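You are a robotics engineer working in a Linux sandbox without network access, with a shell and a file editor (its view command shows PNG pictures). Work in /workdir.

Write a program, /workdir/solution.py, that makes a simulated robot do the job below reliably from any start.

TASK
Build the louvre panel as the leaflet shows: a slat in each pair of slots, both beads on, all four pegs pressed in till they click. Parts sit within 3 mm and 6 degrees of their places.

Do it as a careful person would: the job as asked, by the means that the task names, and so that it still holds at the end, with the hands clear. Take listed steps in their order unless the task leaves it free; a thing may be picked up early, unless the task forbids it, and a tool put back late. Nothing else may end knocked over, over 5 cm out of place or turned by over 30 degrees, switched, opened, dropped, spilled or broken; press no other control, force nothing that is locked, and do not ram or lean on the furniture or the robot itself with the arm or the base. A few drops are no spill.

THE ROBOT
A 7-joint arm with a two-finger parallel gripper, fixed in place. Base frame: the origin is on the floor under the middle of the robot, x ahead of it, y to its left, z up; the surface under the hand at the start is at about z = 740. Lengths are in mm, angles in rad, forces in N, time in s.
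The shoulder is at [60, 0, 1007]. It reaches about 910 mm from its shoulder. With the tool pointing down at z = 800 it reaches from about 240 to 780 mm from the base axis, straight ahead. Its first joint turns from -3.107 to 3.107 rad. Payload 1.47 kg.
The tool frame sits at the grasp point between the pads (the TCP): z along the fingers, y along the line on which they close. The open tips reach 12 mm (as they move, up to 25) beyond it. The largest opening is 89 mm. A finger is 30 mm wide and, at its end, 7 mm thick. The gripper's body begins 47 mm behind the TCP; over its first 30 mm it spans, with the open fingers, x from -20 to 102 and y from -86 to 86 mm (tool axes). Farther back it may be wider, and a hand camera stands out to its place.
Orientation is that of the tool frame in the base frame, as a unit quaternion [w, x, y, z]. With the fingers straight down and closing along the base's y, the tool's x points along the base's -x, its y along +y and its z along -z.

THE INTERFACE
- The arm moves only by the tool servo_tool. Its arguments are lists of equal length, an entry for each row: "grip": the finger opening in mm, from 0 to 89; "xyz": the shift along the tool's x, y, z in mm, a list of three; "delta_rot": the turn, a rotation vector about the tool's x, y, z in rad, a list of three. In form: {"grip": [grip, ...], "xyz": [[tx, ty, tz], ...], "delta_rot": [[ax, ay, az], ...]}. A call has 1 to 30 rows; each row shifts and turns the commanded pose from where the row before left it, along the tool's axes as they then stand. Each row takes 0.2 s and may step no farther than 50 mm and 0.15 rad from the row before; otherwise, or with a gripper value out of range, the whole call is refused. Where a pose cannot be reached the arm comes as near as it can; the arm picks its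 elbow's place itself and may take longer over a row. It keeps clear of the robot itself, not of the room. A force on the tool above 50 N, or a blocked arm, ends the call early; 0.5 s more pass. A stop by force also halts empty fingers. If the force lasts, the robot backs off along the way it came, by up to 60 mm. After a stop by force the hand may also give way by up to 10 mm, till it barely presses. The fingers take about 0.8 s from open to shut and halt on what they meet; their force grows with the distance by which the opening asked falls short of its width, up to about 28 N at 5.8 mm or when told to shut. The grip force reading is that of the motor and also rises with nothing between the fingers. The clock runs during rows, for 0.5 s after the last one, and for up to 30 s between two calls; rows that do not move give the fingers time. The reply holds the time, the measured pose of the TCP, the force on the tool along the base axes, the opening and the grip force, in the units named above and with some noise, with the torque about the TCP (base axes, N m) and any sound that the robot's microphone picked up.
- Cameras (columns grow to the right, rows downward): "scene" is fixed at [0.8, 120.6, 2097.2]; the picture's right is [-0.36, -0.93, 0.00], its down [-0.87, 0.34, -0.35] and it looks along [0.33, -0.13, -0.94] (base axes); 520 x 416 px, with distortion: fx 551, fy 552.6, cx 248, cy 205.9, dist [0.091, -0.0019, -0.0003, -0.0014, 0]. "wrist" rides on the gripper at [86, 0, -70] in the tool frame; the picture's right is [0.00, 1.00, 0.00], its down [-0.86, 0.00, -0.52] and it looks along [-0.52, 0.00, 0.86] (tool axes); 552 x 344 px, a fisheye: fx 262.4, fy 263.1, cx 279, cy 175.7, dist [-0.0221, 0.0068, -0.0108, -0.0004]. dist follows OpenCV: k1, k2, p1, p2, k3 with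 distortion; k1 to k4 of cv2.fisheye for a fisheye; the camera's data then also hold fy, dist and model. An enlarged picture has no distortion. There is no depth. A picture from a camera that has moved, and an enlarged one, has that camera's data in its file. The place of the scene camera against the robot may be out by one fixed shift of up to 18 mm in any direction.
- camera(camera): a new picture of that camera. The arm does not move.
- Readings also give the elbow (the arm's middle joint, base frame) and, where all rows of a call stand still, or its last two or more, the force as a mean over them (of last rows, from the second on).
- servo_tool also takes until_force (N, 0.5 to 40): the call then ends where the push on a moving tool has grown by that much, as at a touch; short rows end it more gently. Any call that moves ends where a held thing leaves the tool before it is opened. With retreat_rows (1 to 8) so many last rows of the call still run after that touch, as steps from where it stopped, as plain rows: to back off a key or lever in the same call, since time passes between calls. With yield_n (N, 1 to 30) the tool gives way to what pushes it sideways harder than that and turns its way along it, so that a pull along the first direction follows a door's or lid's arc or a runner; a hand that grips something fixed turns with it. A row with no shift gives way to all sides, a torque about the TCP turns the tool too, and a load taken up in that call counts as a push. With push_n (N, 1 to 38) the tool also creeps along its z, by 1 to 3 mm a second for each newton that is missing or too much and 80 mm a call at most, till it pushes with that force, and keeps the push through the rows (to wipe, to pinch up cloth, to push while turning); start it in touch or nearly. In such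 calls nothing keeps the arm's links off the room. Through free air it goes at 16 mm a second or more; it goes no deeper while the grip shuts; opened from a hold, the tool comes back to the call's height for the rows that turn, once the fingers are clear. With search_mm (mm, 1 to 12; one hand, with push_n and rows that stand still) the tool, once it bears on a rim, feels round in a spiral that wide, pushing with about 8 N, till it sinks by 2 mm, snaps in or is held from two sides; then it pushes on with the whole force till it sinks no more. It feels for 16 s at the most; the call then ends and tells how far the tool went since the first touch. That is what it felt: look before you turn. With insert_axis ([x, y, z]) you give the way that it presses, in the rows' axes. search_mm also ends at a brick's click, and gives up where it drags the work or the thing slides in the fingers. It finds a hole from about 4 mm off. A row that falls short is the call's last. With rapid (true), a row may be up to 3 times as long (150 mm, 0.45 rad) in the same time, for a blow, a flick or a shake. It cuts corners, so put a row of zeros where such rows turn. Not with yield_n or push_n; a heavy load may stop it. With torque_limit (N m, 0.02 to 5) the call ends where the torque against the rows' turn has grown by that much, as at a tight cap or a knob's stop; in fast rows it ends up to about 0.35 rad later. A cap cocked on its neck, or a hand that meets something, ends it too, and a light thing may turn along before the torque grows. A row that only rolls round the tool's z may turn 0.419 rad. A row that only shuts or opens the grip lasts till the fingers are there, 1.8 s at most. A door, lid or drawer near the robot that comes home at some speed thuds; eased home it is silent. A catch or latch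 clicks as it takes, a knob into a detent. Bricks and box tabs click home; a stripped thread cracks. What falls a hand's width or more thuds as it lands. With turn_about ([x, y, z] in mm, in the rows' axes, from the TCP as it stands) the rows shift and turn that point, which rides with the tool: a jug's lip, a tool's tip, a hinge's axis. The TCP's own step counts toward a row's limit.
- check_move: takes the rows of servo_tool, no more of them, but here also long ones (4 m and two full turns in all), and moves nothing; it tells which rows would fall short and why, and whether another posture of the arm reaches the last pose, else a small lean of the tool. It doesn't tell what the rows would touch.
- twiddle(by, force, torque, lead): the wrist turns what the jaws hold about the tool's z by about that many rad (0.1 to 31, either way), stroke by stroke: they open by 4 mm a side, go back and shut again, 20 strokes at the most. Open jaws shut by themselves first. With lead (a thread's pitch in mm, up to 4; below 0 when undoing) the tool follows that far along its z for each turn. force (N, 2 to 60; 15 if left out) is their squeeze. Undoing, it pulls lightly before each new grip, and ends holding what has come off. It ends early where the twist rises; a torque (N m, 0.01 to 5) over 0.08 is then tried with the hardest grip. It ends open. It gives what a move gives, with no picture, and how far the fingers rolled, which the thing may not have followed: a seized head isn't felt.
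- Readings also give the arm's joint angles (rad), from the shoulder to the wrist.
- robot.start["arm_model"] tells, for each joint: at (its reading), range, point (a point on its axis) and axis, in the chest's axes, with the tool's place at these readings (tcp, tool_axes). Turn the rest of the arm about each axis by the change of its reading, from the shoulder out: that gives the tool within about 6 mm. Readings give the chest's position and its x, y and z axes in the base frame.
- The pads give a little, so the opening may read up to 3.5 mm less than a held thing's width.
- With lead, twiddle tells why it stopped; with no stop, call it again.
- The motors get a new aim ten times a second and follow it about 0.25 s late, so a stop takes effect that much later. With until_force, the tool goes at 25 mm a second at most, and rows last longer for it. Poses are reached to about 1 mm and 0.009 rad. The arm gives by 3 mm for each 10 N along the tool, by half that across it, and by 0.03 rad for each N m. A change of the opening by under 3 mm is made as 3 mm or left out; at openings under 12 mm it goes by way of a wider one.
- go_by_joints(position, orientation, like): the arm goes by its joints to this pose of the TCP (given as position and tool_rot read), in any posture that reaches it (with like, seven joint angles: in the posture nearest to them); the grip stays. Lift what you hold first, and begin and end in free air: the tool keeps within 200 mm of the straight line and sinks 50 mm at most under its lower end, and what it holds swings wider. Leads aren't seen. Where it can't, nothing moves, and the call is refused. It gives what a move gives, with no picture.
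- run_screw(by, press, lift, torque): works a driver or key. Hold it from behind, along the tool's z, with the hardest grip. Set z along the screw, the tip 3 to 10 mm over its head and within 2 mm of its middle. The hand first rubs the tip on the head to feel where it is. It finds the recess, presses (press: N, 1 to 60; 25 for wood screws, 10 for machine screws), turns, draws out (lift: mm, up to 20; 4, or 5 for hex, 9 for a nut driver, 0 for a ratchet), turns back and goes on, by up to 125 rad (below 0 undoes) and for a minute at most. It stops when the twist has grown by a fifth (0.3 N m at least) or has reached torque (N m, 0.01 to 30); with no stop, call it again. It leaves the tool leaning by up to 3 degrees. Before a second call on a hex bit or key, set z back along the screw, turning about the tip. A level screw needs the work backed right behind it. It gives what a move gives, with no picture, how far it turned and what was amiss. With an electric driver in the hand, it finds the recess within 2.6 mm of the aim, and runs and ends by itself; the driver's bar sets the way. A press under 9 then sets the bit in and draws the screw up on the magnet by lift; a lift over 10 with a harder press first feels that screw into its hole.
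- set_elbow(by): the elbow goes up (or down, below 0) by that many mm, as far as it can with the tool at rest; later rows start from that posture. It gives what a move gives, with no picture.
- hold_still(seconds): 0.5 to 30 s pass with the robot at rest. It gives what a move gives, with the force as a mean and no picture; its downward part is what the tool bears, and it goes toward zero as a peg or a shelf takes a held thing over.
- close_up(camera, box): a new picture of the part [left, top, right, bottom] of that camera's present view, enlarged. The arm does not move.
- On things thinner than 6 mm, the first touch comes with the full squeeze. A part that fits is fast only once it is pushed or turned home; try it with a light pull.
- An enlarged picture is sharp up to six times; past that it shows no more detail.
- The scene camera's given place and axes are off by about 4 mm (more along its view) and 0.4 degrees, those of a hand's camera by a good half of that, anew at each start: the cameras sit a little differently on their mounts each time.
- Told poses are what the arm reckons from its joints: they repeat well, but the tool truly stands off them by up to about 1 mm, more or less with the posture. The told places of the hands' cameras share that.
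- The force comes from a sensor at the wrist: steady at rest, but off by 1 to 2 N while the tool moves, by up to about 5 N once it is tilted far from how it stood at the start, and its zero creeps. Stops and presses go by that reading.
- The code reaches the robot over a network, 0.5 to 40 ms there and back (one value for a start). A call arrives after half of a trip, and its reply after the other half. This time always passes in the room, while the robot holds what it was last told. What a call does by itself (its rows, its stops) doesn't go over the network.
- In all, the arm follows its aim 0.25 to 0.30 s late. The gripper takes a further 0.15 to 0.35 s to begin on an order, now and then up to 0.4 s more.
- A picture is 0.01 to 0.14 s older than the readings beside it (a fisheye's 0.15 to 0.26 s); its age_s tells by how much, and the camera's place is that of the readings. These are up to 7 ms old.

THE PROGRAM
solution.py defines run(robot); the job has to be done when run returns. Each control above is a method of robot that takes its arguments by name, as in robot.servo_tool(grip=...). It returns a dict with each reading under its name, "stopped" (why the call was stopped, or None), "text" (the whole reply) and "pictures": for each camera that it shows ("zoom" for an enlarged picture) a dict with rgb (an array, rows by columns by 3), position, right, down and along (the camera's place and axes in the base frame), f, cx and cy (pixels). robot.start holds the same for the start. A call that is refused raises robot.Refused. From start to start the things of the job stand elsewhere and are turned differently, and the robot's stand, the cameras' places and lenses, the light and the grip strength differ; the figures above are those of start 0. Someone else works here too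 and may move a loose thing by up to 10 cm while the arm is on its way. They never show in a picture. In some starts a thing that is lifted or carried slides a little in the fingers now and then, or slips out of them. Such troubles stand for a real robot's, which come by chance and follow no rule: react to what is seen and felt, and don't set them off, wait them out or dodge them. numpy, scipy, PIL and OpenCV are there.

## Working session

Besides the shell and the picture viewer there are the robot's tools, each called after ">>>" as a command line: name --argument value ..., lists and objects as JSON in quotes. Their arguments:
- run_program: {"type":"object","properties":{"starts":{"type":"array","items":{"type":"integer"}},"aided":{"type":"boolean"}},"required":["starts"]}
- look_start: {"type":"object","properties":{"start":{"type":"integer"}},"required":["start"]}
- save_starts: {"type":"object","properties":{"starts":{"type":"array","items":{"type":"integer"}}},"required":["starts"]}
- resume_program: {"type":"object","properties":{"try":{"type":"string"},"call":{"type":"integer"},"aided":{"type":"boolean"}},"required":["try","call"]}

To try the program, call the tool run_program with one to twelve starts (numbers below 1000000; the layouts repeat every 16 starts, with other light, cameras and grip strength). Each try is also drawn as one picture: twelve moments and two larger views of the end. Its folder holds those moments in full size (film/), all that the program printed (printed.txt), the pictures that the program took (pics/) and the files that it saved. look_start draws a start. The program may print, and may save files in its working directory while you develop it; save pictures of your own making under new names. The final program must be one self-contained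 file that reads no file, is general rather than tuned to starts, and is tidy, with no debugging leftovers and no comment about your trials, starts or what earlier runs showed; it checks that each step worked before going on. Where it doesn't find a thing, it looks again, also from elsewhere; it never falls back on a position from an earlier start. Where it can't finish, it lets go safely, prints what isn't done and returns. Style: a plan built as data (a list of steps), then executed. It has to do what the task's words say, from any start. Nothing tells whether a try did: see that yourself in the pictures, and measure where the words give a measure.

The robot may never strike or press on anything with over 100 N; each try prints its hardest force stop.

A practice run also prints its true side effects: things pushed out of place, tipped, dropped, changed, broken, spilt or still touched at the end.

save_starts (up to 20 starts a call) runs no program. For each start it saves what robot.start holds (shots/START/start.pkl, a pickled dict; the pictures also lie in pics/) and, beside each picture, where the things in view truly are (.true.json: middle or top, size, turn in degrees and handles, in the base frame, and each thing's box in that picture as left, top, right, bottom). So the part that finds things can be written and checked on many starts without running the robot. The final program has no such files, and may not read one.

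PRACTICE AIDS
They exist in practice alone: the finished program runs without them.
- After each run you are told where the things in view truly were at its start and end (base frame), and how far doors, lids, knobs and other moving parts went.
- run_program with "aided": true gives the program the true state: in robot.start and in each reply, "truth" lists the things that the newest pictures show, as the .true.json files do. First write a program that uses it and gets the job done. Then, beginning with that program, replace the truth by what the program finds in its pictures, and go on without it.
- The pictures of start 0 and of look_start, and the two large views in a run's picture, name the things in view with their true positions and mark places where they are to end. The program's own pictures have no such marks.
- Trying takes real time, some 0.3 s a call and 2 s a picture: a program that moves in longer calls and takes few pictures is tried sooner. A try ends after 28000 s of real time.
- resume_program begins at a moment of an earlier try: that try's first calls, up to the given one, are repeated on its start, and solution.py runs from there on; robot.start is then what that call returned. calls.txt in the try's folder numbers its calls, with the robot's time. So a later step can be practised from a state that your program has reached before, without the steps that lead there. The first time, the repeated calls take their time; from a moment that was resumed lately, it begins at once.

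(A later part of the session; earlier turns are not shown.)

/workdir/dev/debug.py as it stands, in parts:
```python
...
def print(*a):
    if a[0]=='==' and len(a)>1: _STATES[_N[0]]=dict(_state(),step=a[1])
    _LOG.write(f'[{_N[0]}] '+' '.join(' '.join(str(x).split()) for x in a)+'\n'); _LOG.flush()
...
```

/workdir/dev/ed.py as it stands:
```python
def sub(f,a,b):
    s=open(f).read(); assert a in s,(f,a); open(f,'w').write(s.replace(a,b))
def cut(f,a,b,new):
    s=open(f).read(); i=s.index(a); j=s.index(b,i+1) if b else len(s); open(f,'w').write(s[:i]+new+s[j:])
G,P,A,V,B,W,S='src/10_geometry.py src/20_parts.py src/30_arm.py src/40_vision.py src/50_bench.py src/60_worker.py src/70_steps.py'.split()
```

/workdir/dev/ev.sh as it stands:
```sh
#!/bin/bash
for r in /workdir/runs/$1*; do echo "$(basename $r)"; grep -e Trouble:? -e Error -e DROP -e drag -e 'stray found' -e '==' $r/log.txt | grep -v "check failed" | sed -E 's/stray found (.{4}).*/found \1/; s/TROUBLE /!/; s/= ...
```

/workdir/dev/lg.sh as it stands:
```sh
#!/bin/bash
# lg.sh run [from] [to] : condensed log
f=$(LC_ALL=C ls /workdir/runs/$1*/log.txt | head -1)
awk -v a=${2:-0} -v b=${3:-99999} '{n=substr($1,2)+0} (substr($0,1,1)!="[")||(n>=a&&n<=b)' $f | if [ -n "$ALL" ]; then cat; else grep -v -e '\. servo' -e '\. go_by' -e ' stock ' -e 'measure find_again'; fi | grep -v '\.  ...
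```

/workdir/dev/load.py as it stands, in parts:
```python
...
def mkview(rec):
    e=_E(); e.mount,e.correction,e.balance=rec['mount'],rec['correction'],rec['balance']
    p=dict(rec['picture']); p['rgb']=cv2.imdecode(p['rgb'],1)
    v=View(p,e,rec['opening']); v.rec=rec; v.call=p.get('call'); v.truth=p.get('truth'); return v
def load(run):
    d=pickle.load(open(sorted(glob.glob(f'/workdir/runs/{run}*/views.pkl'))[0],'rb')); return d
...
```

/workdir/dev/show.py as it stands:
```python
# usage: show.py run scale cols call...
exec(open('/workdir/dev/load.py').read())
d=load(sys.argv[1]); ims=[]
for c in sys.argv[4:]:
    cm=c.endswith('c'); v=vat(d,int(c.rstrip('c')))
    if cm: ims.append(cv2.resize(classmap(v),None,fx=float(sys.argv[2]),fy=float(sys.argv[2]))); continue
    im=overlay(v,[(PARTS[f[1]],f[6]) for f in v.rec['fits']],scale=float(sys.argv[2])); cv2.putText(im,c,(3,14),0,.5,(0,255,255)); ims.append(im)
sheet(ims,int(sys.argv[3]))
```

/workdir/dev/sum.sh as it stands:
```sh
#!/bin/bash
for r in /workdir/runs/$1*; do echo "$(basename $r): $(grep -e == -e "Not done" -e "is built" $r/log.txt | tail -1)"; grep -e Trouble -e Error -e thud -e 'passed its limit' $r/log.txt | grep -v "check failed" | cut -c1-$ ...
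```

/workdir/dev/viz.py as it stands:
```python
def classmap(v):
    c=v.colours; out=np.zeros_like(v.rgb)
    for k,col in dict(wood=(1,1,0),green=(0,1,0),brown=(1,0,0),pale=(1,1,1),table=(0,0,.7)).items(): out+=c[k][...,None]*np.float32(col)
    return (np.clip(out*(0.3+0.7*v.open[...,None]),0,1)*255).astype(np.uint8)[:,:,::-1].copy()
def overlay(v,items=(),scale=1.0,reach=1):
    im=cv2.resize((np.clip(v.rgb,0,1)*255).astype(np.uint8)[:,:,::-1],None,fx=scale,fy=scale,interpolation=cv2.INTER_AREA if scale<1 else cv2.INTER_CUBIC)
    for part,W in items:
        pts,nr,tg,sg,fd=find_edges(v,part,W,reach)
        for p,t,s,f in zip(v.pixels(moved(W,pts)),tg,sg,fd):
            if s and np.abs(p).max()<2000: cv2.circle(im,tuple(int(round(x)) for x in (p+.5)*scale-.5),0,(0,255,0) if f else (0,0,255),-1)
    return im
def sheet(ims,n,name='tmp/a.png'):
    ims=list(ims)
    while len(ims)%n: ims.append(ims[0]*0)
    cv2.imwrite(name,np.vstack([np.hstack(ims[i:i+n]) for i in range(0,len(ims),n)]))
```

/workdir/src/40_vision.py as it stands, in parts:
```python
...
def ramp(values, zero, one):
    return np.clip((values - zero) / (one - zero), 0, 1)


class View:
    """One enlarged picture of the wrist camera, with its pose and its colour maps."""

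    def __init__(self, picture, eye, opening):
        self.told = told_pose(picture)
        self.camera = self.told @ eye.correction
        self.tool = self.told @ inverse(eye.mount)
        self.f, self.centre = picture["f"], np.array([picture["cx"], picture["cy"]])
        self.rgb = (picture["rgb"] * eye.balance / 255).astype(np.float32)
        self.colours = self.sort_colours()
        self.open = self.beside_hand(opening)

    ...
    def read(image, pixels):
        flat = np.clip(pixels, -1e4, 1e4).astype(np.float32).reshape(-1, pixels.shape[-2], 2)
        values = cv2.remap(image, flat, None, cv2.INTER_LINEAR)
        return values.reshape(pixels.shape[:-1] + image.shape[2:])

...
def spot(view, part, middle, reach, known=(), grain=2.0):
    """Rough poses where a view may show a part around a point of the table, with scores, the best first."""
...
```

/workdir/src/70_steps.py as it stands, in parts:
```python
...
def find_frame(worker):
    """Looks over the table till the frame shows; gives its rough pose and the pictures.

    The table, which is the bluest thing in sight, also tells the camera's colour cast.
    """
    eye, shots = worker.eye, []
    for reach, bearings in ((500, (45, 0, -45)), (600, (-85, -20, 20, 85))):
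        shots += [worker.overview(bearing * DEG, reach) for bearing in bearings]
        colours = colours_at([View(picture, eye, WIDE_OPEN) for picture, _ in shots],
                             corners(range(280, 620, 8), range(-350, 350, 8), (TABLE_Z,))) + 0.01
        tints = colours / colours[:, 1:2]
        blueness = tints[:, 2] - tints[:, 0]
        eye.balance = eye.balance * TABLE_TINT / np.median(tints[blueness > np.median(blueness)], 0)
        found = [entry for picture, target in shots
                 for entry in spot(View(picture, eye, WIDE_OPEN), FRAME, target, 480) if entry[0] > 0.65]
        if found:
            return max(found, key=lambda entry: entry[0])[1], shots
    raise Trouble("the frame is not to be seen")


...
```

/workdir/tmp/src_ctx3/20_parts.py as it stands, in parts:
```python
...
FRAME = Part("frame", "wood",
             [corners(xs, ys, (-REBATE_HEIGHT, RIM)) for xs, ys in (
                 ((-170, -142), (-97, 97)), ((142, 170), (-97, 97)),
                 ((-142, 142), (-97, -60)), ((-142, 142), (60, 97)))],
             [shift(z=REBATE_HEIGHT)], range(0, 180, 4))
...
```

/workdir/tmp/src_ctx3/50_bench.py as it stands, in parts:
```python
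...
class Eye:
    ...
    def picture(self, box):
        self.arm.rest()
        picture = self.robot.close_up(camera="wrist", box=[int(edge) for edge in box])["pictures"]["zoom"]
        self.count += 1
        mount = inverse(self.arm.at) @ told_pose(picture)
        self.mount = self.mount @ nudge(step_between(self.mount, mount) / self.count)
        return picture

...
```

```bash
cd /workdir; N=9 dev/sum.sh 029
```

```text
029_start32: [620] The panel is built.
    [260] Trouble: the fingers met something over the bead
    [478] Trouble: the peg is no longer where it was
029_start33: [568] The panel is built.
029_start34: [553] The panel is built.
029_start35: [792] The panel is built.
    [36] Trouble: the slat left the fingers
    [188] Trouble: the slat left the fingers
    [330] Trouble: the slat is no longer where it was
    [372] Trouble: the slat left the fingers
    [466] Trouble: the fingers met something over the bead
029_start36: [561] The panel is built.
029_start37: [133] Not done: find the frame, fit slat 1, fit slat 2, fit slat 3, fit slat 4, fit slat 5, fit slat 6, fit slat 7, fit bead 1, fit bead 2, fit peg 1, fit peg 2, fit peg 3, fit peg 4
    [23] Trouble: the frame is not to be seen
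    [45] Trouble: the frame is not to be seen
    [67] Trouble: the frame is not to be seen
    [89] Trouble: the frame is not to be seen
    [111] Trouble: the frame is not to be seen
    [133] Trouble: the frame is not to be seen
029_start38: [558] The panel is built.
    [260] Trouble: the fingers met something over the bead
029_start39: [631] The panel is built.
    [77] Trouble: the slat left the fingers
    [432] . servo t 631.3 [537.3, -558.0, 777.0] F [-0.1, -0.6, 0.8] w 0.0  stopped in row 1: the force on the tool passed its limit a
    [433] Trouble: the fingers missed the peg
    [540] Trouble: the peg left the fingers
029_start40: [1753] Not done: fit slat 7, fit bead 1, fit bead 2, fit peg 1, fit peg 2, fit peg 3, fit peg 4
    [162] Trouble: the slat left the fingers
    [466] Trouble: no slat is to be had
    [492] . servo t 859.3 [540.7, 183.9, 777.6] F [1.7, 1.6, 0.8] w 0.0 touch stopped in row 14: the force on the tool passed its limi
    [521] . servo t 928.5 [537.2, 183.3, 777.8] F [-0.2, 1.8, 4.2] w 0.0 touch stopped in row 14: the force on the tool passed its lim
    [579] . servo t 1069.5 [542.1, 183.6, 777.8] F [1.6, 1.2, 0.9] w 0.0 touch stopped in row 14: the force on the tool passed its lim
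    [637] . servo t 1208.1 [544.0, 183.7, 778.0] F [1.0, 2.4, 1.3] w 1.8 touch stopped in row 14: the force on the tool passed its lim
    [978] Trouble: no slat is to be had
    [995] . servo t 1890.9 [565.1, 184.1, 777.2] F [0.6, 1.6, 2.2] w 0.0 touch stopped in row 19: the force on the tool passed its lim
    [1024] . servo t 1960.3 [575.7, 183.0, 777.3] F [1.1, 1.4, 1.9] w 0.0 touch stopped in row 20: the force on the tool passed its li
029_start41: [291] Not done: fit slat 1, fit slat 2, fit slat 3, fit slat 4, fit slat 5, fit slat 6, fit slat 7, fit bead 1, fit bead 2, fit peg 1, fit peg 2, fit peg 3, fit peg 4
    [129] Trouble: the slat cannot be made out in the fingers
    [155] Trouble: the slat is no longer where it was
    [190] Trouble: the slat is no longer where it was
    [242] Trouble: the slat cannot be made out in the fingers
    [277] Trouble: the slat cannot be made out in the fingers
029_start42: [626] The panel is built.
    [130] . servo t 212.0 [547.7, 131.2, 798.4] F [-0.3, 0.0, 0.8] w 0.0 touch stopped in row 21: the force on the tool passed its lim
    [482] Trouble: the peg is no longer where it was
029_start46: [564] The panel is built.
```

```bash
cd /workdir && python3 - <<'EOF'
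exec(open('/workdir/dev/load.py').read())
for r in sorted(glob.glob('runs/029*')+glob.glob('runs/025*')):
    d=load(r[5:]); v=mkview(d['views'][8]); print(r, d['views'][8]['balance'], d['views'][-1]['balance'], 'median', np.median(v.rgb.reshape(-1,3),0), 'p98',np.percentile(v.rgb.max(2),98).round(2))
EOF
N=25 dev/lg.sh 029_start41 23 130; python3 dev/show.py 029_start37 0.6 3 5 8 11 5c 8c 11c; cp tmp/a.png tmp/b.png;  python3 dev/show.py 029_start41 0.6 3 8 54 129 8c 54c 129c
```

```text
runs/025_start11 [1.03 1.   0.98] [1.03 1.   0.98] median [0.31 0.29 0.27] p98 0.61
runs/025_start13 [1.02 1.   0.99] [1.02 1.   0.99] median [0.38 0.41 0.46] p98 0.73
runs/025_start14 [0.94 1.   1.12] [0.94 1.   1.12] median [0.31 0.35 0.38] p98 0.82
runs/025_start15 [0.95 1.   1.06] [0.95 1.   1.06] median [0.44 0.49 0.56] p98 0.8
runs/025_start16 [0.98 1.   1.04] [0.98 1.   1.04] median [0.45 0.48 0.54] p98 0.84
runs/025_start18 [0.94 1.   1.1 ] [0.94 1.   1.1 ] median [0.34 0.38 0.41] p98 0.67
runs/025_start8 [0.91 1.   1.12] [0.91 1.   1.12] median [0.36 0.38 0.42] p98 0.68
runs/025_start9 [0.99 1.   0.99] [0.99 1.   0.99] median [0.39 0.43 0.47] p98 0.76
runs/029_start32 [0.97 1.   1.  ] [0.97 1.   1.  ] median [0.37 0.4  0.45] p98 0.68
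runs/029_start33 [1.   1.   1.02] [1.   1.   1.02] median [0.44 0.48 0.53] p98 0.9
runs/029_start34 [0.92 1.   1.06] [0.92 1.   1.06] median [0.34 0.37 0.41] p98 0.65
runs/029_start35 [0.96 1.   1.  ] [0.96 1.   1.  ] median [0.41 0.45 0.51] p98 0.8
runs/029_start36 [1.   1.   1.03] [1.   1.   1.03] median [0.35 0.38 0.39] p98 0.85
runs/029_start37 [0.99 1.   1.05] [0.98 1.   1.05] median [0.39 0.42 0.46] p98 0.76
runs/029_start38 [1.02 1.   1.01] [1.02 1.   1.01] median [0.4  0.43 0.49] p98 0.79
runs/029_start39 [0.96 1.   1.  ] [0.96 1.   1.  ] median [0.36 0.4  0.45] p98 0.71
runs/029_start40 [0.96 1.   1.03] [0.96 1.   1.03] median [0.43 0.48 0.52] p98 0.73
runs/029_start41 [0.88 1.   1.11] [0.88 1.   1.11] median [0.54 0.6  0.65] p98 0.89
runs/029_start42 [0.97 1.   1.04] [0.97 1.   1.04] median [0.41 0.43 0.48] p98 0.78
runs/029_start46 [0.93 1.   1.08] [0.93 1.   1.08] median [0.48 0.51 0.56] p98 0.89
[23] == fit slat 1
[41] measure check_hold slat grade 0.61 [-0.44 1.02 1.21] [ 0.28 -0.68 -1.02] true-fit [ 0.7 -1.7 -1.5] tilt 35
[43] follow [0.12 0.11] -0.07 [(1, [0.0, 0.0])]
[46] slat in -1.5 -1.2742465969176067
[54] follow [-0.96 -0.44] -0.25 [(0, [-0.0, 0.1]), (1, [0.1, -0.0]), (2, [0.0, 0.1]), (3, [-0.1, -0.0])]
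[54] slat pale 0.010372436
[54] Trouble check failed
[54] == fit slat 1
[63] stray found 0.5073456356232179 [[ 1. -0.02 -0.02 485.82] [ -0.03 -0.79 -0.61 77.57] [ 0. 0.61 -0.79 781.72] [ 0. 0. 0. 1. ]]
[84] measure check_hold slat grade 0.61 [-0.51 0.42 0.7 ] [ 0.08 -0.62 -0.4 ] true-fit [ 0.4 -0.5 -0.6] tilt 35
[86] follow [0.12 0.39] -0.16 [(1, [0.0, 0.0])]
[93] measure check_hold slat grade 0.55 [0.15 0.75 1.62] [ 0.1 -1.24 -0.63] true-fit [ 0.3 -0.5 -2.5] tilt 35
[95] follow [-0.24 -0.08] 0.09 [(1, [-0.0, -0.0])]
[102] measure check_hold slat grade 0.56 [-0.56 0.05 0.94] [ 0.04 -1.72 -0.07] true-fit [ 1.1 -1.1 -3.3] tilt 35
[104] follow [ 0.08 -0.11] 0.02 [(1, [0.0, -0.0])]
[111] measure check_hold slat grade 0.56 [-0.01 -0.03 -0.25] [ 0.05 -1.61 0. ] true-fit [ 1.1 -1.4 -4. ] tilt 35
[113] follow [0.05 0.04] -0.03 [(1, [0.0, 0.0])]
[120] measure check_hold slat grade 0.51 [-0.03 -0.08 0.15] [-0.01 -4.39 0.05] true-fit [ 0.8 -1.2 -4.2] tilt 35
[122] follow [-0.06 0.03] 0.01 [(1, [-0.0, 0.0])]
[129] measure check_hold slat grade 0.39 [-0.25 0.01 0.49] [ 0.01 2.7 -0.09] true-fit [ 0.2 -0.7 -5.5] tilt 35
[129] Trouble: the slat cannot be made out in the fingers
```

View /workdir/tmp/b.png

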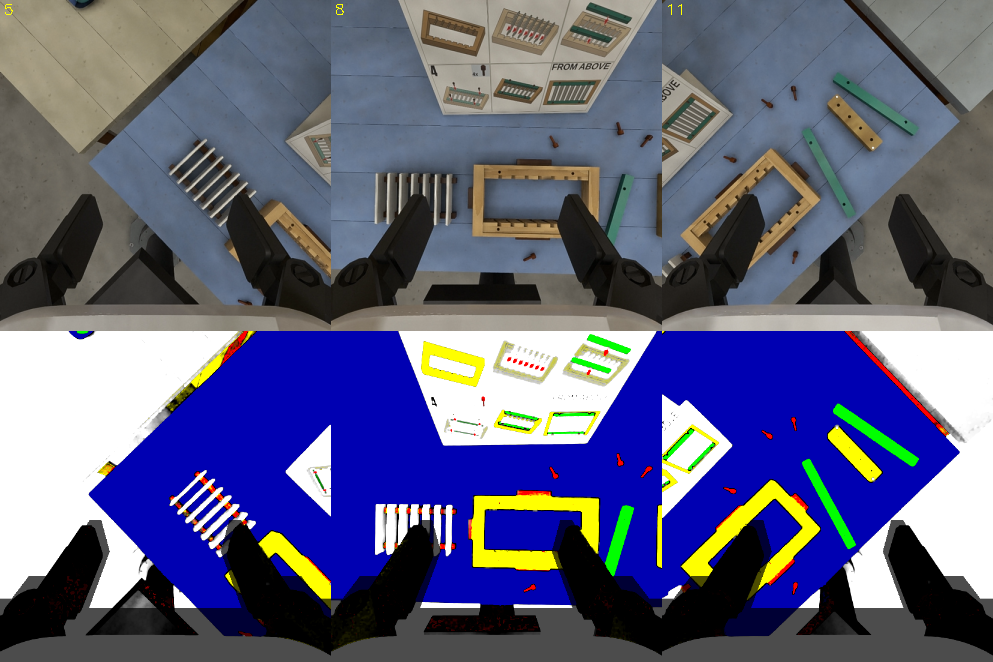

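View /workdir/tmp/a.png

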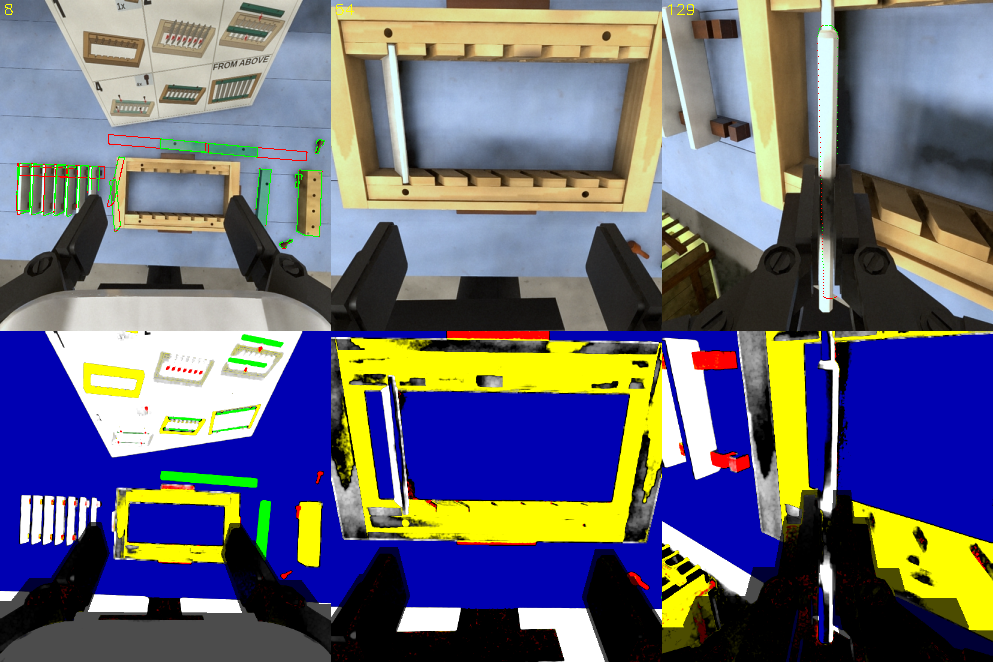

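>>> save_starts --starts '[1000,1001,1002,1003,1004,1005,1006,1007,1008,1009,1010,1011,1012,1013,1014,1015,1016,1017,1018,1019]'

```text
shots/1000: start.pkl, pics/000_scene.true.json, pics/000_wrist.true.json
shots/1001: start.pkl, pics/000_scene.true.json, pics/000_wrist.true.json
shots/1002: start.pkl, pics/000_scene.true.json, pics/000_wrist.true.json
shots/1003: start.pkl, pics/000_scene.true.json, pics/000_wrist.true.json
shots/1004: start.pkl, pics/000_scene.true.json, pics/000_wrist.true.json
shots/1005: start.pkl, pics/000_scene.true.json, pics/000_wrist.true.json
shots/1006: start.pkl, pics/000_scene.true.json, pics/000_wrist.true.json
shots/1007: start.pkl, pics/000_scene.true.json, pics/000_wrist.true.json
shots/1008: start.pkl, pics/000_scene.true.json, pics/000_wrist.true.json
shots/1009: start.pkl, pics/000_scene.true.json, pics/000_wrist.true.json
shots/1010: start.pkl, pics/000_scene.true.json, pics/000_wrist.true.json
shots/1011: start.pkl, pics/000_scene.true.json, pics/000_wrist.true.json
shots/1012: start.pkl, pics/000_scene.true.json, pics/000_wrist.true.json
shots/1013: start.pkl, pics/000_scene.true.json, pics/000_wrist.true.json
shots/1014: start.pkl, pics/000_scene.true.json, pics/000_wrist.true.json
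shots/1015: start.pkl, pics/000_scene.true.json, pics/000_wrist.true.json
shots/1016: start.pkl, pics/000_scene.true.json, pics/000_wrist.true.json
shots/1017: start.pkl, pics/000_scene.true.json, pics/000_wrist.true.json
shots/1018: start.pkl, pics/000_scene.true.json, pics/000_wrist.true.json
shots/1019: start.pkl, pics/000_scene.true.json, pics/000_wrist.true.json
```

>>> save_starts --starts '[32,33,34,35,36,37,38,39,40,41,42,46,1020,1021,1022,1023,1024,1025,1026,1027]'

```text
shots/32: start.pkl, pics/000_scene.true.json, pics/000_wrist.true.json
shots/33: start.pkl, pics/000_scene.true.json, pics/000_wrist.true.json
shots/34: start.pkl, pics/000_scene.true.json, pics/000_wrist.true.json
shots/35: start.pkl, pics/000_scene.true.json, pics/000_wrist.true.json
shots/36: start.pkl, pics/000_scene.true.json, pics/000_wrist.true.json
shots/37: start.pkl, pics/000_scene.true.json, pics/000_wrist.true.json
shots/38: start.pkl, pics/000_scene.true.json, pics/000_wrist.true.json
shots/39: start.pkl, pics/000_scene.true.json, pics/000_wrist.true.json
shots/40: start.pkl, pics/000_scene.true.json, pics/000_wrist.true.json
shots/41: start.pkl, pics/000_scene.true.json, pics/000_wrist.true.json
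shots/42: start.pkl, pics/000_scene.true.json, pics/000_wrist.true.json
shots/46: start.pkl, pics/000_scene.true.json, pics/000_wrist.true.json
shots/1020: start.pkl, pics/000_scene.true.json, pics/000_wrist.true.json
shots/1021: start.pkl, pics/000_scene.true.json, pics/000_wrist.true.json
shots/1022: start.pkl, pics/000_scene.true.json, pics/000_wrist.true.json
shots/1023: start.pkl, pics/000_scene.true.json, pics/000_wrist.true.json
shots/1024: start.pkl, pics/000_scene.true.json, pics/000_wrist.true.json
shots/1025: start.pkl, pics/000_scene.true.json, pics/000_wrist.true.json
shots/1026: start.pkl, pics/000_scene.true.json, pics/000_wrist.true.json
shots/1027: start.pkl, pics/000_scene.true.json, pics/000_wrist.true.json
```

```bash
cd /workdir; ls shots | wc -l; du -sh shots; df -h . | tail -1
```

```text
56
99M	shots
/dev/vda        252G  4.9G   77G   6% /
```

>>> save_starts --starts '[1028,1029,1030,1031,1032,1033,1034,1035,1036,1037,1038,1039,1040,1041,1042,1043,1044,1045,1046,1047]'

```text
shots/1028: start.pkl, pics/000_scene.true.json, pics/000_wrist.true.json
shots/1029: start.pkl, pics/000_scene.true.json, pics/000_wrist.true.json
shots/1030: start.pkl, pics/000_scene.true.json, pics/000_wrist.true.json
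shots/1031: start.pkl, pics/000_scene.true.json, pics/000_wrist.true.json
shots/1032: start.pkl, pics/000_scene.true.json, pics/000_wrist.true.json
shots/1033: start.pkl, pics/000_scene.true.json, pics/000_wrist.true.json
shots/1034: start.pkl, pics/000_scene.true.json, pics/000_wrist.true.json
shots/1035: start.pkl, pics/000_scene.true.json, pics/000_wrist.true.json
shots/1036: start.pkl, pics/000_scene.true.json, pics/000_wrist.true.json
shots/1037: start.pkl, pics/000_scene.true.json, pics/000_wrist.true.json
shots/1038: start.pkl, pics/000_scene.true.json, pics/000_wrist.true.json
shots/1039: start.pkl, pics/000_scene.true.json, pics/000_wrist.true.json
shots/1040: start.pkl, pics/000_scene.true.json, pics/000_wrist.true.json
shots/1041: start.pkl, pics/000_scene.true.json, pics/000_wrist.true.json
shots/1042: start.pkl, pics/000_scene.true.json, pics/000_wrist.true.json
shots/1043: start.pkl, pics/000_scene.true.json, pics/000_wrist.true.json
shots/1044: start.pkl, pics/000_scene.true.json, pics/000_wrist.true.json
shots/1045: start.pkl, pics/000_scene.true.json, pics/000_wrist.true.json
shots/1046: start.pkl, pics/000_scene.true.json, pics/000_wrist.true.json
shots/1047: start.pkl, pics/000_scene.true.json, pics/000_wrist.true.json
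```

>>> save_starts --starts '[1048,1049,1050,1051,1052,1053,1054,1055,1056,1057,1058,1059,1060,1061,1062,1063,1064,1065,1066,1067]'

```text
shots/1048: start.pkl, pics/000_scene.true.json, pics/000_wrist.true.json
shots/1049: start.pkl, pics/000_scene.true.json, pics/000_wrist.true.json
shots/1050: start.pkl, pics/000_scene.true.json, pics/000_wrist.true.json
shots/1051: start.pkl, pics/000_scene.true.json, pics/000_wrist.true.json
shots/1052: start.pkl, pics/000_scene.true.json, pics/000_wrist.true.json
shots/1053: start.pkl, pics/000_scene.true.json, pics/000_wrist.true.json
shots/1054: start.pkl, pics/000_scene.true.json, pics/000_wrist.true.json
shots/1055: start.pkl, pics/000_scene.true.json, pics/000_wrist.true.json
shots/1056: start.pkl, pics/000_scene.true.json, pics/000_wrist.true.json
shots/1057: start.pkl, pics/000_scene.true.json, pics/000_wrist.true.json
shots/1058: start.pkl, pics/000_scene.true.json, pics/000_wrist.true.json
shots/1059: start.pkl, pics/000_scene.true.json, pics/000_wrist.true.json
shots/1060: start.pkl, pics/000_scene.true.json, pics/000_wrist.true.json
shots/1061: start.pkl, pics/000_scene.true.json, pics/000_wrist.true.json
shots/1062: start.pkl, pics/000_scene.true.json, pics/000_wrist.true.json
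shots/1063: start.pkl, pics/000_scene.true.json, pics/000_wrist.true.json
shots/1064: start.pkl, pics/000_scene.true.json, pics/000_wrist.true.json
shots/1065: start.pkl, pics/000_scene.true.json, pics/000_wrist.true.json
shots/1066: start.pkl, pics/000_scene.true.json, pics/000_wrist.true.json
shots/1067: start.pkl, pics/000_scene.true.json, pics/000_wrist.true.json
```

>>> save_starts --starts '[1068,1069,1070,1071,1072,1073,1074,1075,1076,1077,1078,1079,1080,1081,1082,1083,1084,1085,1086,1087]'

```text
shots/1068: start.pkl, pics/000_scene.true.json, pics/000_wrist.true.json
shots/1069: start.pkl, pics/000_scene.true.json, pics/000_wrist.true.json
shots/1070: start.pkl, pics/000_scene.true.json, pics/000_wrist.true.json
shots/1071: start.pkl, pics/000_scene.true.json, pics/000_wrist.true.json
shots/1072: start.pkl, pics/000_scene.true.json, pics/000_wrist.true.json
shots/1073: start.pkl, pics/000_scene.true.json, pics/000_wrist.true.json
shots/1074: start.pkl, pics/000_scene.true.json, pics/000_wrist.true.json
shots/1075: start.pkl, pics/000_scene.true.json, pics/000_wrist.true.json
shots/1076: start.pkl, pics/000_scene.true.json, pics/000_wrist.true.json
shots/1077: start.pkl, pics/000_scene.true.json, pics/000_wrist.true.json
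shots/1078: start.pkl, pics/000_scene.true.json, pics/000_wrist.true.json
shots/1079: start.pkl, pics/000_scene.true.json, pics/000_wrist.true.json
shots/1080: start.pkl, pics/000_scene.true.json, pics/000_wrist.true.json
shots/1081: start.pkl, pics/000_scene.true.json, pics/000_wrist.true.json
shots/1082: start.pkl, pics/000_scene.true.json, pics/000_wrist.true.json
shots/1083: start.pkl, pics/000_scene.true.json, pics/000_wrist.true.json
shots/1084: start.pkl, pics/000_scene.true.json, pics/000_wrist.true.json
shots/1085: start.pkl, pics/000_scene.true.json, pics/000_wrist.true.json
shots/1086: start.pkl, pics/000_scene.true.json, pics/000_wrist.true.json
shots/1087: start.pkl, pics/000_scene.true.json, pics/000_wrist.true.json
```

```bash
cd /workdir && cat > dev/photo.py <<'EOF'
exec(open('/workdir/dev/load.py').read())
rows=[]
for p in glob.glob('shots/*/start.pkl'):
    n=int(p.split('/')[1]); s=pickle.load(open(p,'rb')); im=s['pictures']['wrist']['rgb'].astype(np.float32)
    c=cv2.GaussianBlur(im,(0,0),1.5)[10:170,130:430].reshape(-1,3)+1
    bl=(c[:,2]-c[:,0])/c[:,1]; ok=(c[:,2]>c[:,1])&(c[:,1]>40); t=c[ok&(bl>np.percentile(bl[ok],40))]
    m=np.median(t,0); g=im[10:170,130:430,1]; noise=np.median(abs(g-cv2.blur(g,(3,3))))
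    lap=np.percentile(abs(cv2.Laplacian(g,-1)),99)/np.percentile(abs(cv2.Laplacian(cv2.GaussianBlur(g,(0,0),1.5),-1)),99)
    rows.append((n,m[1],m[0]/m[1],m[2]/m[1],(im[10:170,130:430].max(2)>250).mean(),noise,lap))
r=np.array(rows)
for k,nm in enumerate(['G','r/g','b/g','clip','noise','sharp'],1):
    o=r[r[:,k].argsort()]; print(nm,'median %.2f'%np.median(r[:,k]),'low',[(int(x[0]),round(float(x[k]),2)) for x in o[:5]],'high',[(int(x[0]),round(float(x[k]),2)) for x in o[-7:]])
print(r[r[:,0]==41])
o=r[r[:,1].argsort()][:,0].astype(int); o2=r[(r[:,3]-r[:,2]).argsort()][:,0].astype(int)
ims=[]
for n in [*o[:3],*o[-3:],*o2[:3],*o2[-3:]]:
    im=pickle.load(open(f'shots/{n}/start.pkl','rb'))['pictures']['wrist']['rgb'][:250,80:480].copy(); cv2.putText(im,str(n),(3,14),0,.5,(255,255,0)); ims.append(im[...,::-1])
sheet(ims,3)
EOF
python3 dev/photo.py; cat dev/viz.py
```

```text
G median 116.78 low [(1056, 80.16), (1043, 86.87), (12, 90.25), (4, 93.58), (34, 95.04)] high [(42, 150.12), (1069, 150.46), (1005, 152.73), (1083, 153.91), (1036, 159.66), (1076, 180.09), (41, 181.09)]
r/g median 0.90 low [(1004, 0.83), (1067, 0.84), (0, 0.85), (1072, 0.85), (11, 0.85)] high [(1084, 0.96), (1064, 0.97), (8, 0.97), (1007, 0.97), (1035, 0.98), (1040, 0.98), (41, 0.99)]
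b/g median 1.18 low [(8, 1.08), (14, 1.08), (1044, 1.08), (41, 1.09), (1083, 1.09)] high [(0, 1.23), (11, 1.24), (1000, 1.25), (1004, 1.26), (1066, 1.27), (1038, 1.29), (1055, 1.3)]
clip median 0.00 low [(3, 0.0), (1039, 0.0), (1073, 0.0), (1040, 0.0), (1085, 0.0)] high [(1023, 0.0), (1080, 0.0), (42, 0.01), (1005, 0.02), (1076, 0.02), (1036, 0.06), (41, 0.09)]
noise median 0.89 low [(1087, 0.44), (1013, 0.44), (1067, 0.56), (1030, 0.56), (1034, 0.56)] high [(3, 1.44), (1086, 1.44), (1051, 1.44), (1063, 1.67), (1007, 1.67), (1015, 1.67), (7, 1.67)]
sharp median 4.14 low [(1039, 2.01), (1047, 2.02), (1056, 2.08), (1001, 2.09), (1048, 2.27)] high [(1074, 6.63), (1073, 6.69), (1053, 6.76), (39, 6.82), (15, 6.85), (1070, 6.88), (1035, 6.89)]
[[ 41.   181.09   0.99   1.09   0.09   1.11   4.66]]
def classmap(v):
    c=v.colours; out=np.zeros_like(v.rgb)
    for k,col in dict(wood=(1,1,0),green=(0,1,0),brown=(1,0,0),pale=(1,1,1),table=(0,0,.7)).items(): out+=c[k][...,None]*np.float32(col)
    return (np.clip(out*(0.3+0.7*v.open[...,None]),0,1)*255).astype(np.uint8)[:,:,::-1].copy()
def overlay(v,items=(),scale=1.0,reach=1):
    im=cv2.resize((np.clip(v.rgb,0,1)*255).astype(np.uint8)[:,:,::-1],None,fx=scale,fy=scale,interpolation=cv2.INTER_AREA if scale<1 else cv2.INTER_CUBIC)
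    for part,W in items:
        pts,nr,tg,sg,fd=find_edges(v,part,W,reach)
        for p,t,s,f in zip(v.pixels(moved(W,pts)),tg,sg,fd):
            if s and np.abs(p).max()<2000: cv2.circle(im,tuple(int(round(x)) for x in (p+.5)*scale-.5),0,(0,255,0) if f else (0,0,255),-1)
    return im
def sheet(ims,n,name='tmp/a.png'):
    ims=list(ims)
    while len(ims)%n: ims.append(ims[0]*0)
    cv2.imwrite(name,np.vstack([np.hstack(ims[i:i+n]) for i in range(0,len(ims),n)]))
```

View /workdir/tmp/a.png

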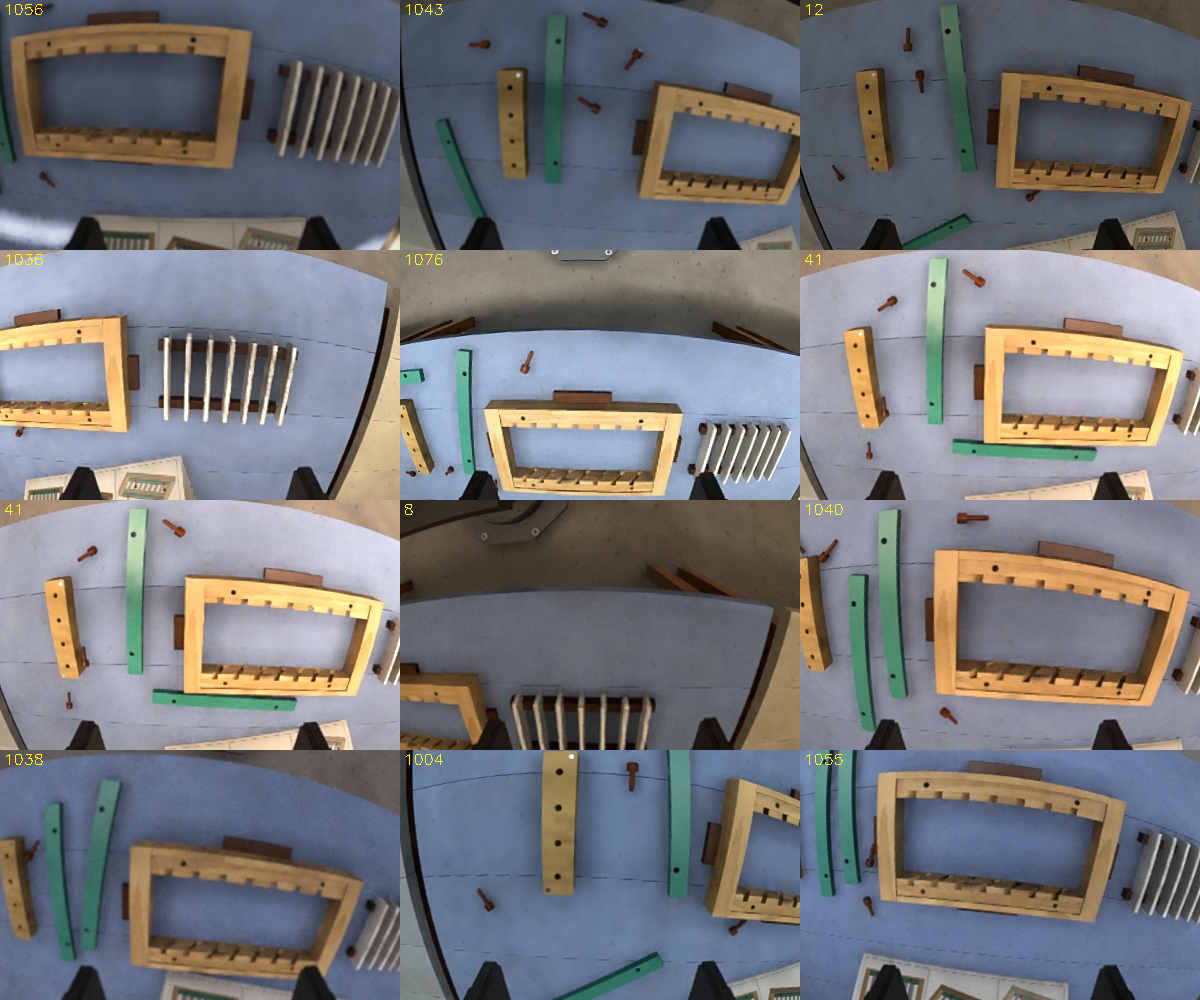

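```bash
cd /workdir && cat > tmp/e.py <<'EOF'
exec(open('dev/ed.py').read())
sub(V,'''        self.rgb = (picture["rgb"] * eye.balance / 255).astype(np.float32)
''','''        self.rgb = balanced(picture["rgb"] / 255, eye.balance)
''')
sub(V,'''class View:''','''def balanced(rgb, balance):
    """A picture less its colour cast. Burnt-out highlights have lost the cast and are not to turn blue."""
    burnt = ramp(rgb.max(2, keepdims=True), 0.93, 0.99)
    never_bluer = np.clip(balance, (1, 0, 0), (np.inf, np.inf, 1))
    return (rgb * (balance + burnt * (never_bluer - balance))).astype(np.float32)


class View:''')
EOF
python3 tmp/e.py; python3 dev/show.py 029_start41 0.6 3 8c 54c 129c; cat > tmp/t5.py <<'EOF'
exec(open('/workdir/dev/load.py').read())
for r in sorted(glob.glob('runs/029*')+glob.glob('runs/025*')+glob.glob('runs/024*')):
    d=load(r[5:]); good=[];bad=[]
    fr=d['frame'][:3,3] if d['frame'] is not None else np.array([461,-107,775])
    for rec in d['views'][3:6]+(d['views'][16:20] if d['frame'] is None else []):
        v=mkview(rec); c=v.camera; t=c[:3,3]+c[:3,2]*(740-c[2,3])/c[2,2]
        for s,w in spot(v,FRAME,t,480): (good if np.linalg.norm(w[:3,3]-fr)<20 else bad).append((round(s,2),round(np.linalg.norm((w[:3,3]-fr)[:2]))))
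    print(r[5:],good,bad)
EOF
python3 tmp/t5.py
```

```text
024_start16 [(0.71, 2), (0.52, 3)] []
024_start19 [(0.73, 2), (0.48, 7)] []
024_start22 [(0.36, 7), (0.68, 2), (0.48, 4)] []
024_start26 [(0.46, 3), (0.81, 4)] []
025_start11 [(0.79, 0), (0.41, 3)] []
025_start13 [(0.38, 4), (0.75, 3)] []
025_start14 [(0.82, 3), (0.4, 6)] []
025_start15 [(0.64, 3), (0.72, 2)] []
025_start16 [(0.71, 1), (0.52, 2)] []
025_start18 [(0.5, 4), (0.7, 4)] []
025_start8 [(0.75, 2), (0.41, 11)] []
025_start9 [(0.75, 3), (0.48, 6)] []
029_start32 [(0.74, 5), (0.52, 5)] []
029_start33 [(0.59, 2), (0.74, 2)] []
029_start34 [(0.46, 3), (0.71, 4)] []
029_start35 [(0.74, 4), (0.48, 7)] []
029_start36 [(0.42, 7), (0.83, 3)] []
029_start37 [(0.61, 3), (0.6, 2), (0.59, 2)] []
029_start38 [(0.36, 11), (0.69, 5), (0.48, 7)] []
029_start39 [(0.67, 4), (0.65, 2)] []
029_start40 [(0.79, 4), (0.42, 5)] []
029_start41 [(0.76, 3), (0.48, 3)] []
029_start42 [(0.46, 7), (0.8, 5)] []
029_start46 [(0.8, 4), (0.38, 1)] []
```

View /workdir/tmp/a.png

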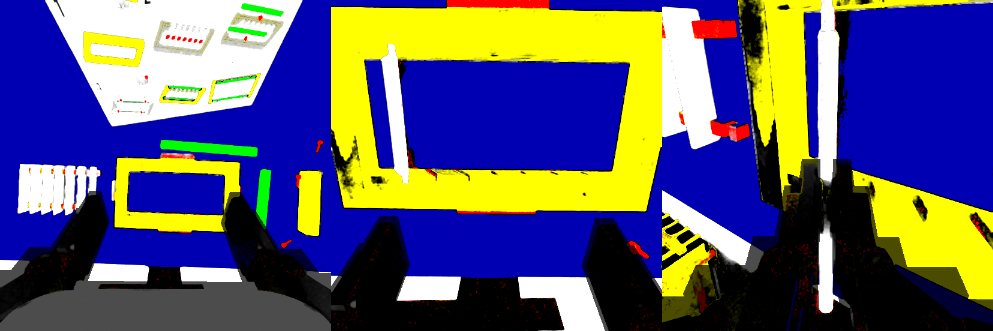

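```bash
cd /workdir && cat > tmp/e.py <<'EOF'
exec(open('dev/ed.py').read())
sub(S,"if entry[0] > 0.65]","if entry[0] > 0.5]")
sub(S,"((500, (45, 0, -45)), (600, (-85, -20, 20, 85)))","((500, (45, 0, -45)), (380, (-20, 20)), (600, (85, 20, -20, -85)))")
EOF
python3 tmp/e.py; N=40 dev/ev.sh 029_start40; ALL=1 N=12 W=200 dev/lg.sh 029_start40 155 166; N=12 W=230 dev/lg.sh 029_start40 166 200;  ALL=1 N=14 W=260 dev/lg.sh 029_start40 487 495; python3 dev/show.py 029_start40 0.6 3 179 182 185 481 484 487
```

```text
029_start40
[1] == find the frame;[23] slat 1;[54] slat 2;[85] slat 3;[116] slat 4;[147] slat 5;[166] slat 5;[175] found 0.82;[184] found 0.91;[193] found 0.84;[202] found 0.90;[211] found 0.76;[220] found 0.86;[223] drag [14.77 -2.6 0. ];[228] dragged [-2.1 0.6 5.4];[330] slat 6;[361] slat 7;[367] drag [22.98 19.28 0. ];[372] dragged [ 0.4 0.4 -0.1];[384] drag [-49.24 8.68 0. ];[389] dragged [ 0.6 0.4 -0.4];[401] drag [80. 0. 0.];[407] dragged [ 0.5 0.3 -0.4];[419] drag [80. 0. 0.];[425] dragged [ 0.5 0.5 -0.4];[437] drag [80. 0. 0.];[443] dragged [ 0.5 0.5 -0.5];[455] drag [50. 0. 0.];[460] dragged [-1.5 1.6 2.9];[469] slat 7;[478] found 0.91;[487] found 0.92;[487] drag [50. 0. 0.];[492] dragged [1.7 1.6 0.8];[507] found 0.90;[516] found 0.93;[516] drag [50. 0. 0.];[521] dragged [-0.2 1.8 4.2];[536] found 0.91;[545] found 0.91;
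[155] . servo t 227.1 [500.7, 343.9, 840.2] F [0.5, 0.1, 0.1] w 17.8   
[156] . servo t 230.0 [500.7, 344.0, 794.7] F [0.5, 0.2, -0.1] w 17.8 touch  
[158] measure find_again slat grade 0.68 [0.09 0.08 0. ] [ 0. 0. -0.01] true-fit [ 2.1 -0.1 -1. ] tilt 0
[159] . servo t 232.3 [500.6, 344.0, 794.7] F [0.5, 0.2, 0.0] w 6.6   
[160] . servo t 234.6 [500.6, 344.0, 845.2] F [0.0, 0.1, -0.7] w 6.6   
[161] . servo t 235.6 [500.4, 343.9, 865.1] F [0.3, 0.3, -0.1] w 6.6   
[162] . go_by t 237.5 [537.9, 66.9, 852.2] F [1.7, -12.0, -1.2] w 0.0  the held thing left the tool 
[162] Trouble: the slat left the fingers
[163] . servo t 240.2 [538.7, 65.9, 853.1] F [0.3, -0.1, 0.0] w 88.9   
[164] . go_by t 241.7 [446.5, -21.0, 938.8] F [0.5, -0.1, 0.1] w 88.9   
[166] follow [-0.37 0.13] -0.01 [(0, [-0.1, 0.1]), (1, [0.1, -0.1]), (2, [0.0, 0.0]), (3, [-0.0, 0.0])]
[166] slat pale 0.0
[166] follow [-0.37 0.13] -0.01 [(0, [-0.1, 0.1]), (1, [0.1, -0.1]), (2, [0.0, 0.0]), (3, [-0.0, 0.0])]
[166] slat pale 0.0
[166] Trouble check failed
[166] == fit slat 5
[175] stray found 0.8277697174128854 [[ 0.98 0.03 -0.17 548.16] [ -0.17 0.25 -0.95 180.77] [ 0.02 0.97 0.25 746.44] [ 0. 0. 0. 1. ]]
[184] stray found 0.9157422684850323 [[ 0.99 -0.03 -0.16 548.63] [ -0.16 -0.17 -0.97 179.47] [ -0. 0.99 -0.17 743.28] [ 0. 0. 0. 1. ]]
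[193] stray found 0.8491620737468484 [[ -0.99 -0.02 0.16 548.73] [ 0.16 -0.15 0.97 179.49] [ 0. 0.99 0.16 743.4 ] [ 0. 0. 0. 1. ]]
[487] stock 481 0.5s ['slat [503 181 744] 0.77', 'slat? [448 289 764] 0.43', 'slat? [504 179 764] 0.43', 'slat? [490 196 764] 0.27']
[487] stock 484 0.7s ['slat [502 182 744] 0.84', 'slat? [521 195 764] 0.43', 'slat? [503 175 764] 0.41', 'slat? [554 289 764] 0.38']
[487] stock 487 0.4s ['slat? [503 182 744] 0.49', 'slat? [502 173 764] 0.35', 'slat? [513 182 764] 0.34']
[487] stray found 0.9242957746478874 [[ -1. 0.01 0.02 502.55] [ 0.02 0.44 0.9 183.33] [ -0. 0.9 -0.44 750.23] [ 0. 0. 0. 1. ]]
[487] drag [50. 0. 0.]
[488] . servo t 843.2 [509.0, 155.5, 946.0] F [0.7, 1.0, -0.5] w 0.0   
[489] . go_by t 849.1 [502.2, 183.1, 829.8] F [0.6, 0.5, -0.4] w 0.0   
[490] . servo t 855.2 [502.8, 183.3, 777.8] F [0.4, 0.9, 0.4] w 0.0 touch stopped in row 28: TOUCHED 
[491] . servo t 856.0 [502.9, 183.4, 777.8] F [0.3, 0.6, 2.0] w 0.0   
[492] . servo t 859.3 [540.7, 183.9, 777.6] F [1.7, 1.6, 0.8] w 0.0 touch stopped in row 14: the force on the tool passed its limit at 50 N (the readings are from after the stop) 
[492] dragged [1.7 1.6 0.8]
[493] . servo t 860.6 [540.6, 184.3, 784.8] F [0.6, 0.5, -0.5] w 0.0   
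[494] . servo t 862.4 [540.6, 184.0, 828.3] F [0.7, 0.4, -0.6] w 0.0   
[495] . servo t 864.1 [540.6, 184.0, 828.3] F [0.7, 0.6, -0.5] w 88.9   
```

View /workdir/tmp/a.png

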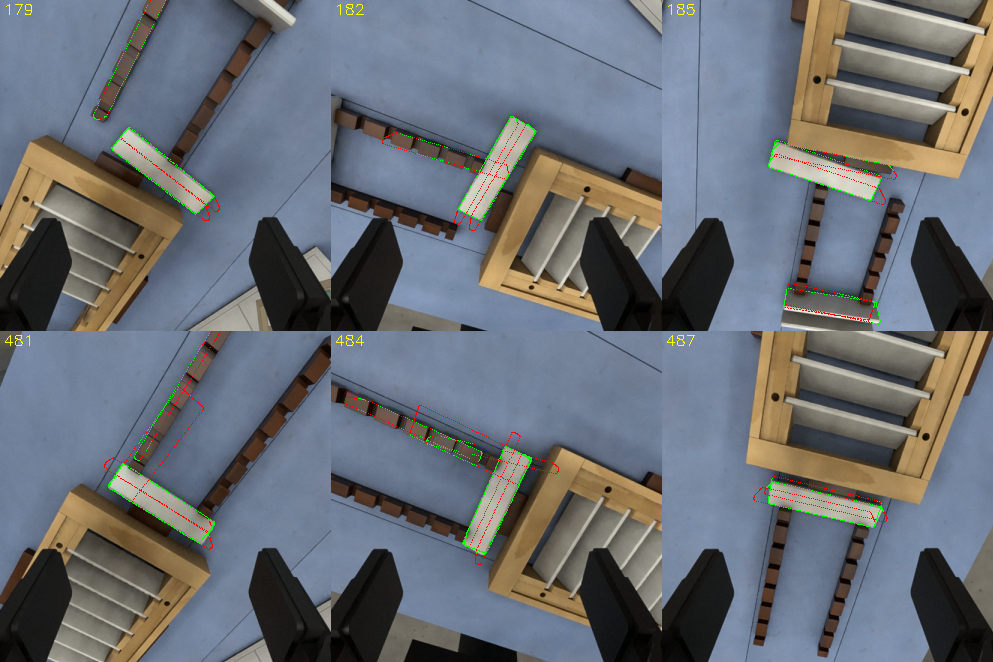

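```bash
cd /workdir && ALL=1 N=200 W=150 dev/lg.sh 029_start40 223 470 | grep -e "stock" -e drag -e Trouble -e '==' | sed -E "s/'(slat|peg|bead|block)\?[^']*',? ?//g" | grep -v '\[\]$' | cut -c1-140 | head -40; ALL=1 N=40 W=110 dev/lg.sh 029_start40 223 262 | grep -v stock
```

```text
[223] stock 223 0.4s ['slat [548 180 744] 0.77', ]
[223] drag [14.77 -2.6 0. ]
[228] dragged [-2.1 0.6 5.4]
[234] stock 234 0.5s ['slat [563 178 744] 0.81', ]
[237] stock 237 0.5s ['slat [563 178 744] 0.81', ]
[258] stock 258 0.3s ['slat [659 180 744] 0.94', ]
[302] stock 302 0.6s ['slat [504 408 764] 0.81', 'slat [503 376 764] 0.81', 'slat? [506 425 74
[330] == fit slat 6
[333] stock 333 0.5s ['slat [503 408 764] 0.90']
[361] == fit slat 7
[367] stock 367 0.5s ['slat [492 179 744] 0.74', 'slat? [496 175 7
[367] drag [22.98 19.28 0. ]
[372] dragged [ 0.4 0.4 -0.1]
[384] stock 384 1.1s ['slat [492 180 744] 0.77', ]
[384] drag [-49.24 8.68 0. ]
[389] dragged [ 0.6 0.4 -0.4]
[401] stock 401 0.5s ['slat [492 181 744] 0.72', ]
[401] drag [80. 0. 0.]
[407] dragged [ 0.5 0.3 -0.4]
[419] stock 419 0.5s ['slat [495 181 744] 0.73', 'slat? [450 356 7
[419] drag [80. 0. 0.]
[425] dragged [ 0.5 0.5 -0.4]
[437] stock 437 0.5s ['slat [499 181 744] 0.77', 'slat? [450 357 7
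[437] drag [80. 0. 0.]
[223] drag [14.77 -2.6 0. ]
[224] . servo t 360.6 [529.0, 173.2, 931.1] F [0.5, 0.3, 0.1] w 0.0   
[225] . go_by t 364.5 [548.3, 179.9, 823.1] F [0.5, 0.1, 0.1] w 0.0   
[226] . servo t 370.6 [548.8, 180.2, 771.3] F [0.4, 0.2, 0.0] w 0.0 touch stopped in row 28: TOUCHED 
[227] . servo t 371.4 [548.8, 180.2, 771.3] F [0.1, 0.0, 2.3] w 0.0   
[228] . servo t 373.1 [565.7, 177.7, 771.3] F [-2.1, 0.6, 5.4] w 0.0 touch  
[228] dragged [-2.1 0.6 5.4]
[229] . servo t 374.4 [566.0, 177.3, 777.1] F [0.5, 0.3, -0.3] w 0.0   
[230] . servo t 376.2 [566.4, 177.0, 821.0] F [0.3, 0.4, 0.1] w 0.0   
[231] . servo t 377.9 [566.4, 177.1, 820.9] F [0.3, 0.4, -0.1] w 88.9   
[232] . go_by t 381.8 [543.8, 171.0, 930.7] F [0.6, 0.1, 0.0] w 88.9   
[235] . go_by t 384.1 [543.9, 171.1, 930.6] F [0.6, 0.2, 0.0] w 88.9   
[238] . servo t 387.1 [543.9, 171.1, 930.6] F [0.6, 0.1, 0.0] w 64.8   
[239] . go_by t 390.9 [623.7, 167.6, 815.4] F [0.2, 0.3, -0.1] w 64.8   
[241] measure find_again slat grade 0.91 [1.04 0.28 0. ] [-0. -0. -0.03] true-fit [-0.9 0.2 -1. ] tilt 90
[242] . servo t 394.1 [625.2, 168.6, 810.5] F [0.3, 0.2, 0.1] w 44.8   
[243] . servo t 397.0 [625.4, 168.5, 764.7] F [0.3, 0.4, 0.0] w 44.8 touch  
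[245] measure find_again slat grade 0.79 [-0.08 -0.14 0. ] [ 0. 0. -0.01] true-fit [-0.8 0.3 -1. ] tilt 90
[246] . servo t 400.0 [625.5, 168.5, 765.1] F [0.5, 0.4, 0.0] w 34.6   
[247] . servo t 402.3 [625.3, 168.3, 816.0] F [0.3, 0.2, -0.3] w 34.6   
[248] . servo t 403.3 [625.2, 168.4, 835.2] F [0.3, 0.3, -0.6] w 34.6   
[249] . go_by t 404.6 [714.8, 149.3, 835.4] F [0.4, -0.1, 0.3] w 34.6   
[250] . servo t 405.5 [714.5, 149.8, 815.0] F [0.6, 0.1, -0.2] w 34.6   
[251] . servo t 411.1 [714.5, 149.7, 765.4] F [0.2, 0.3, 0.6] w 34.6 touch  
[252] . servo t 412.2 [714.4, 149.7, 765.3] F [0.4, 0.3, -0.1] w 44.8   
[253] . servo t 413.6 [714.6, 149.4, 771.4] F [0.4, 0.5, -0.2] w 44.8   
[254] . servo t 415.3 [714.6, 149.6, 816.3] F [0.3, 0.4, -0.1] w 44.8   
[255] . servo t 416.8 [714.5, 149.6, 814.8] F [0.5, 0.3, 0.0] w 88.5   
[256] . go_by t 420.2 [640.8, 174.3, 931.0] F [0.5, 0.2, 0.1] w 88.5   
[259] . servo t 423.3 [640.8, 174.4, 930.9] F [0.6, 0.2, -0.1] w 64.4   
[260] . go_by t 426.4 [644.4, 187.8, 818.9] F [0.4, 0.3, -0.1] w 64.4   
[262] measure find_again slat grade 0.93 [-0.17 0.11 0. ] [0. 0. 0.] true-fit [ 0.3 0.3 -1. ] tilt 90
```

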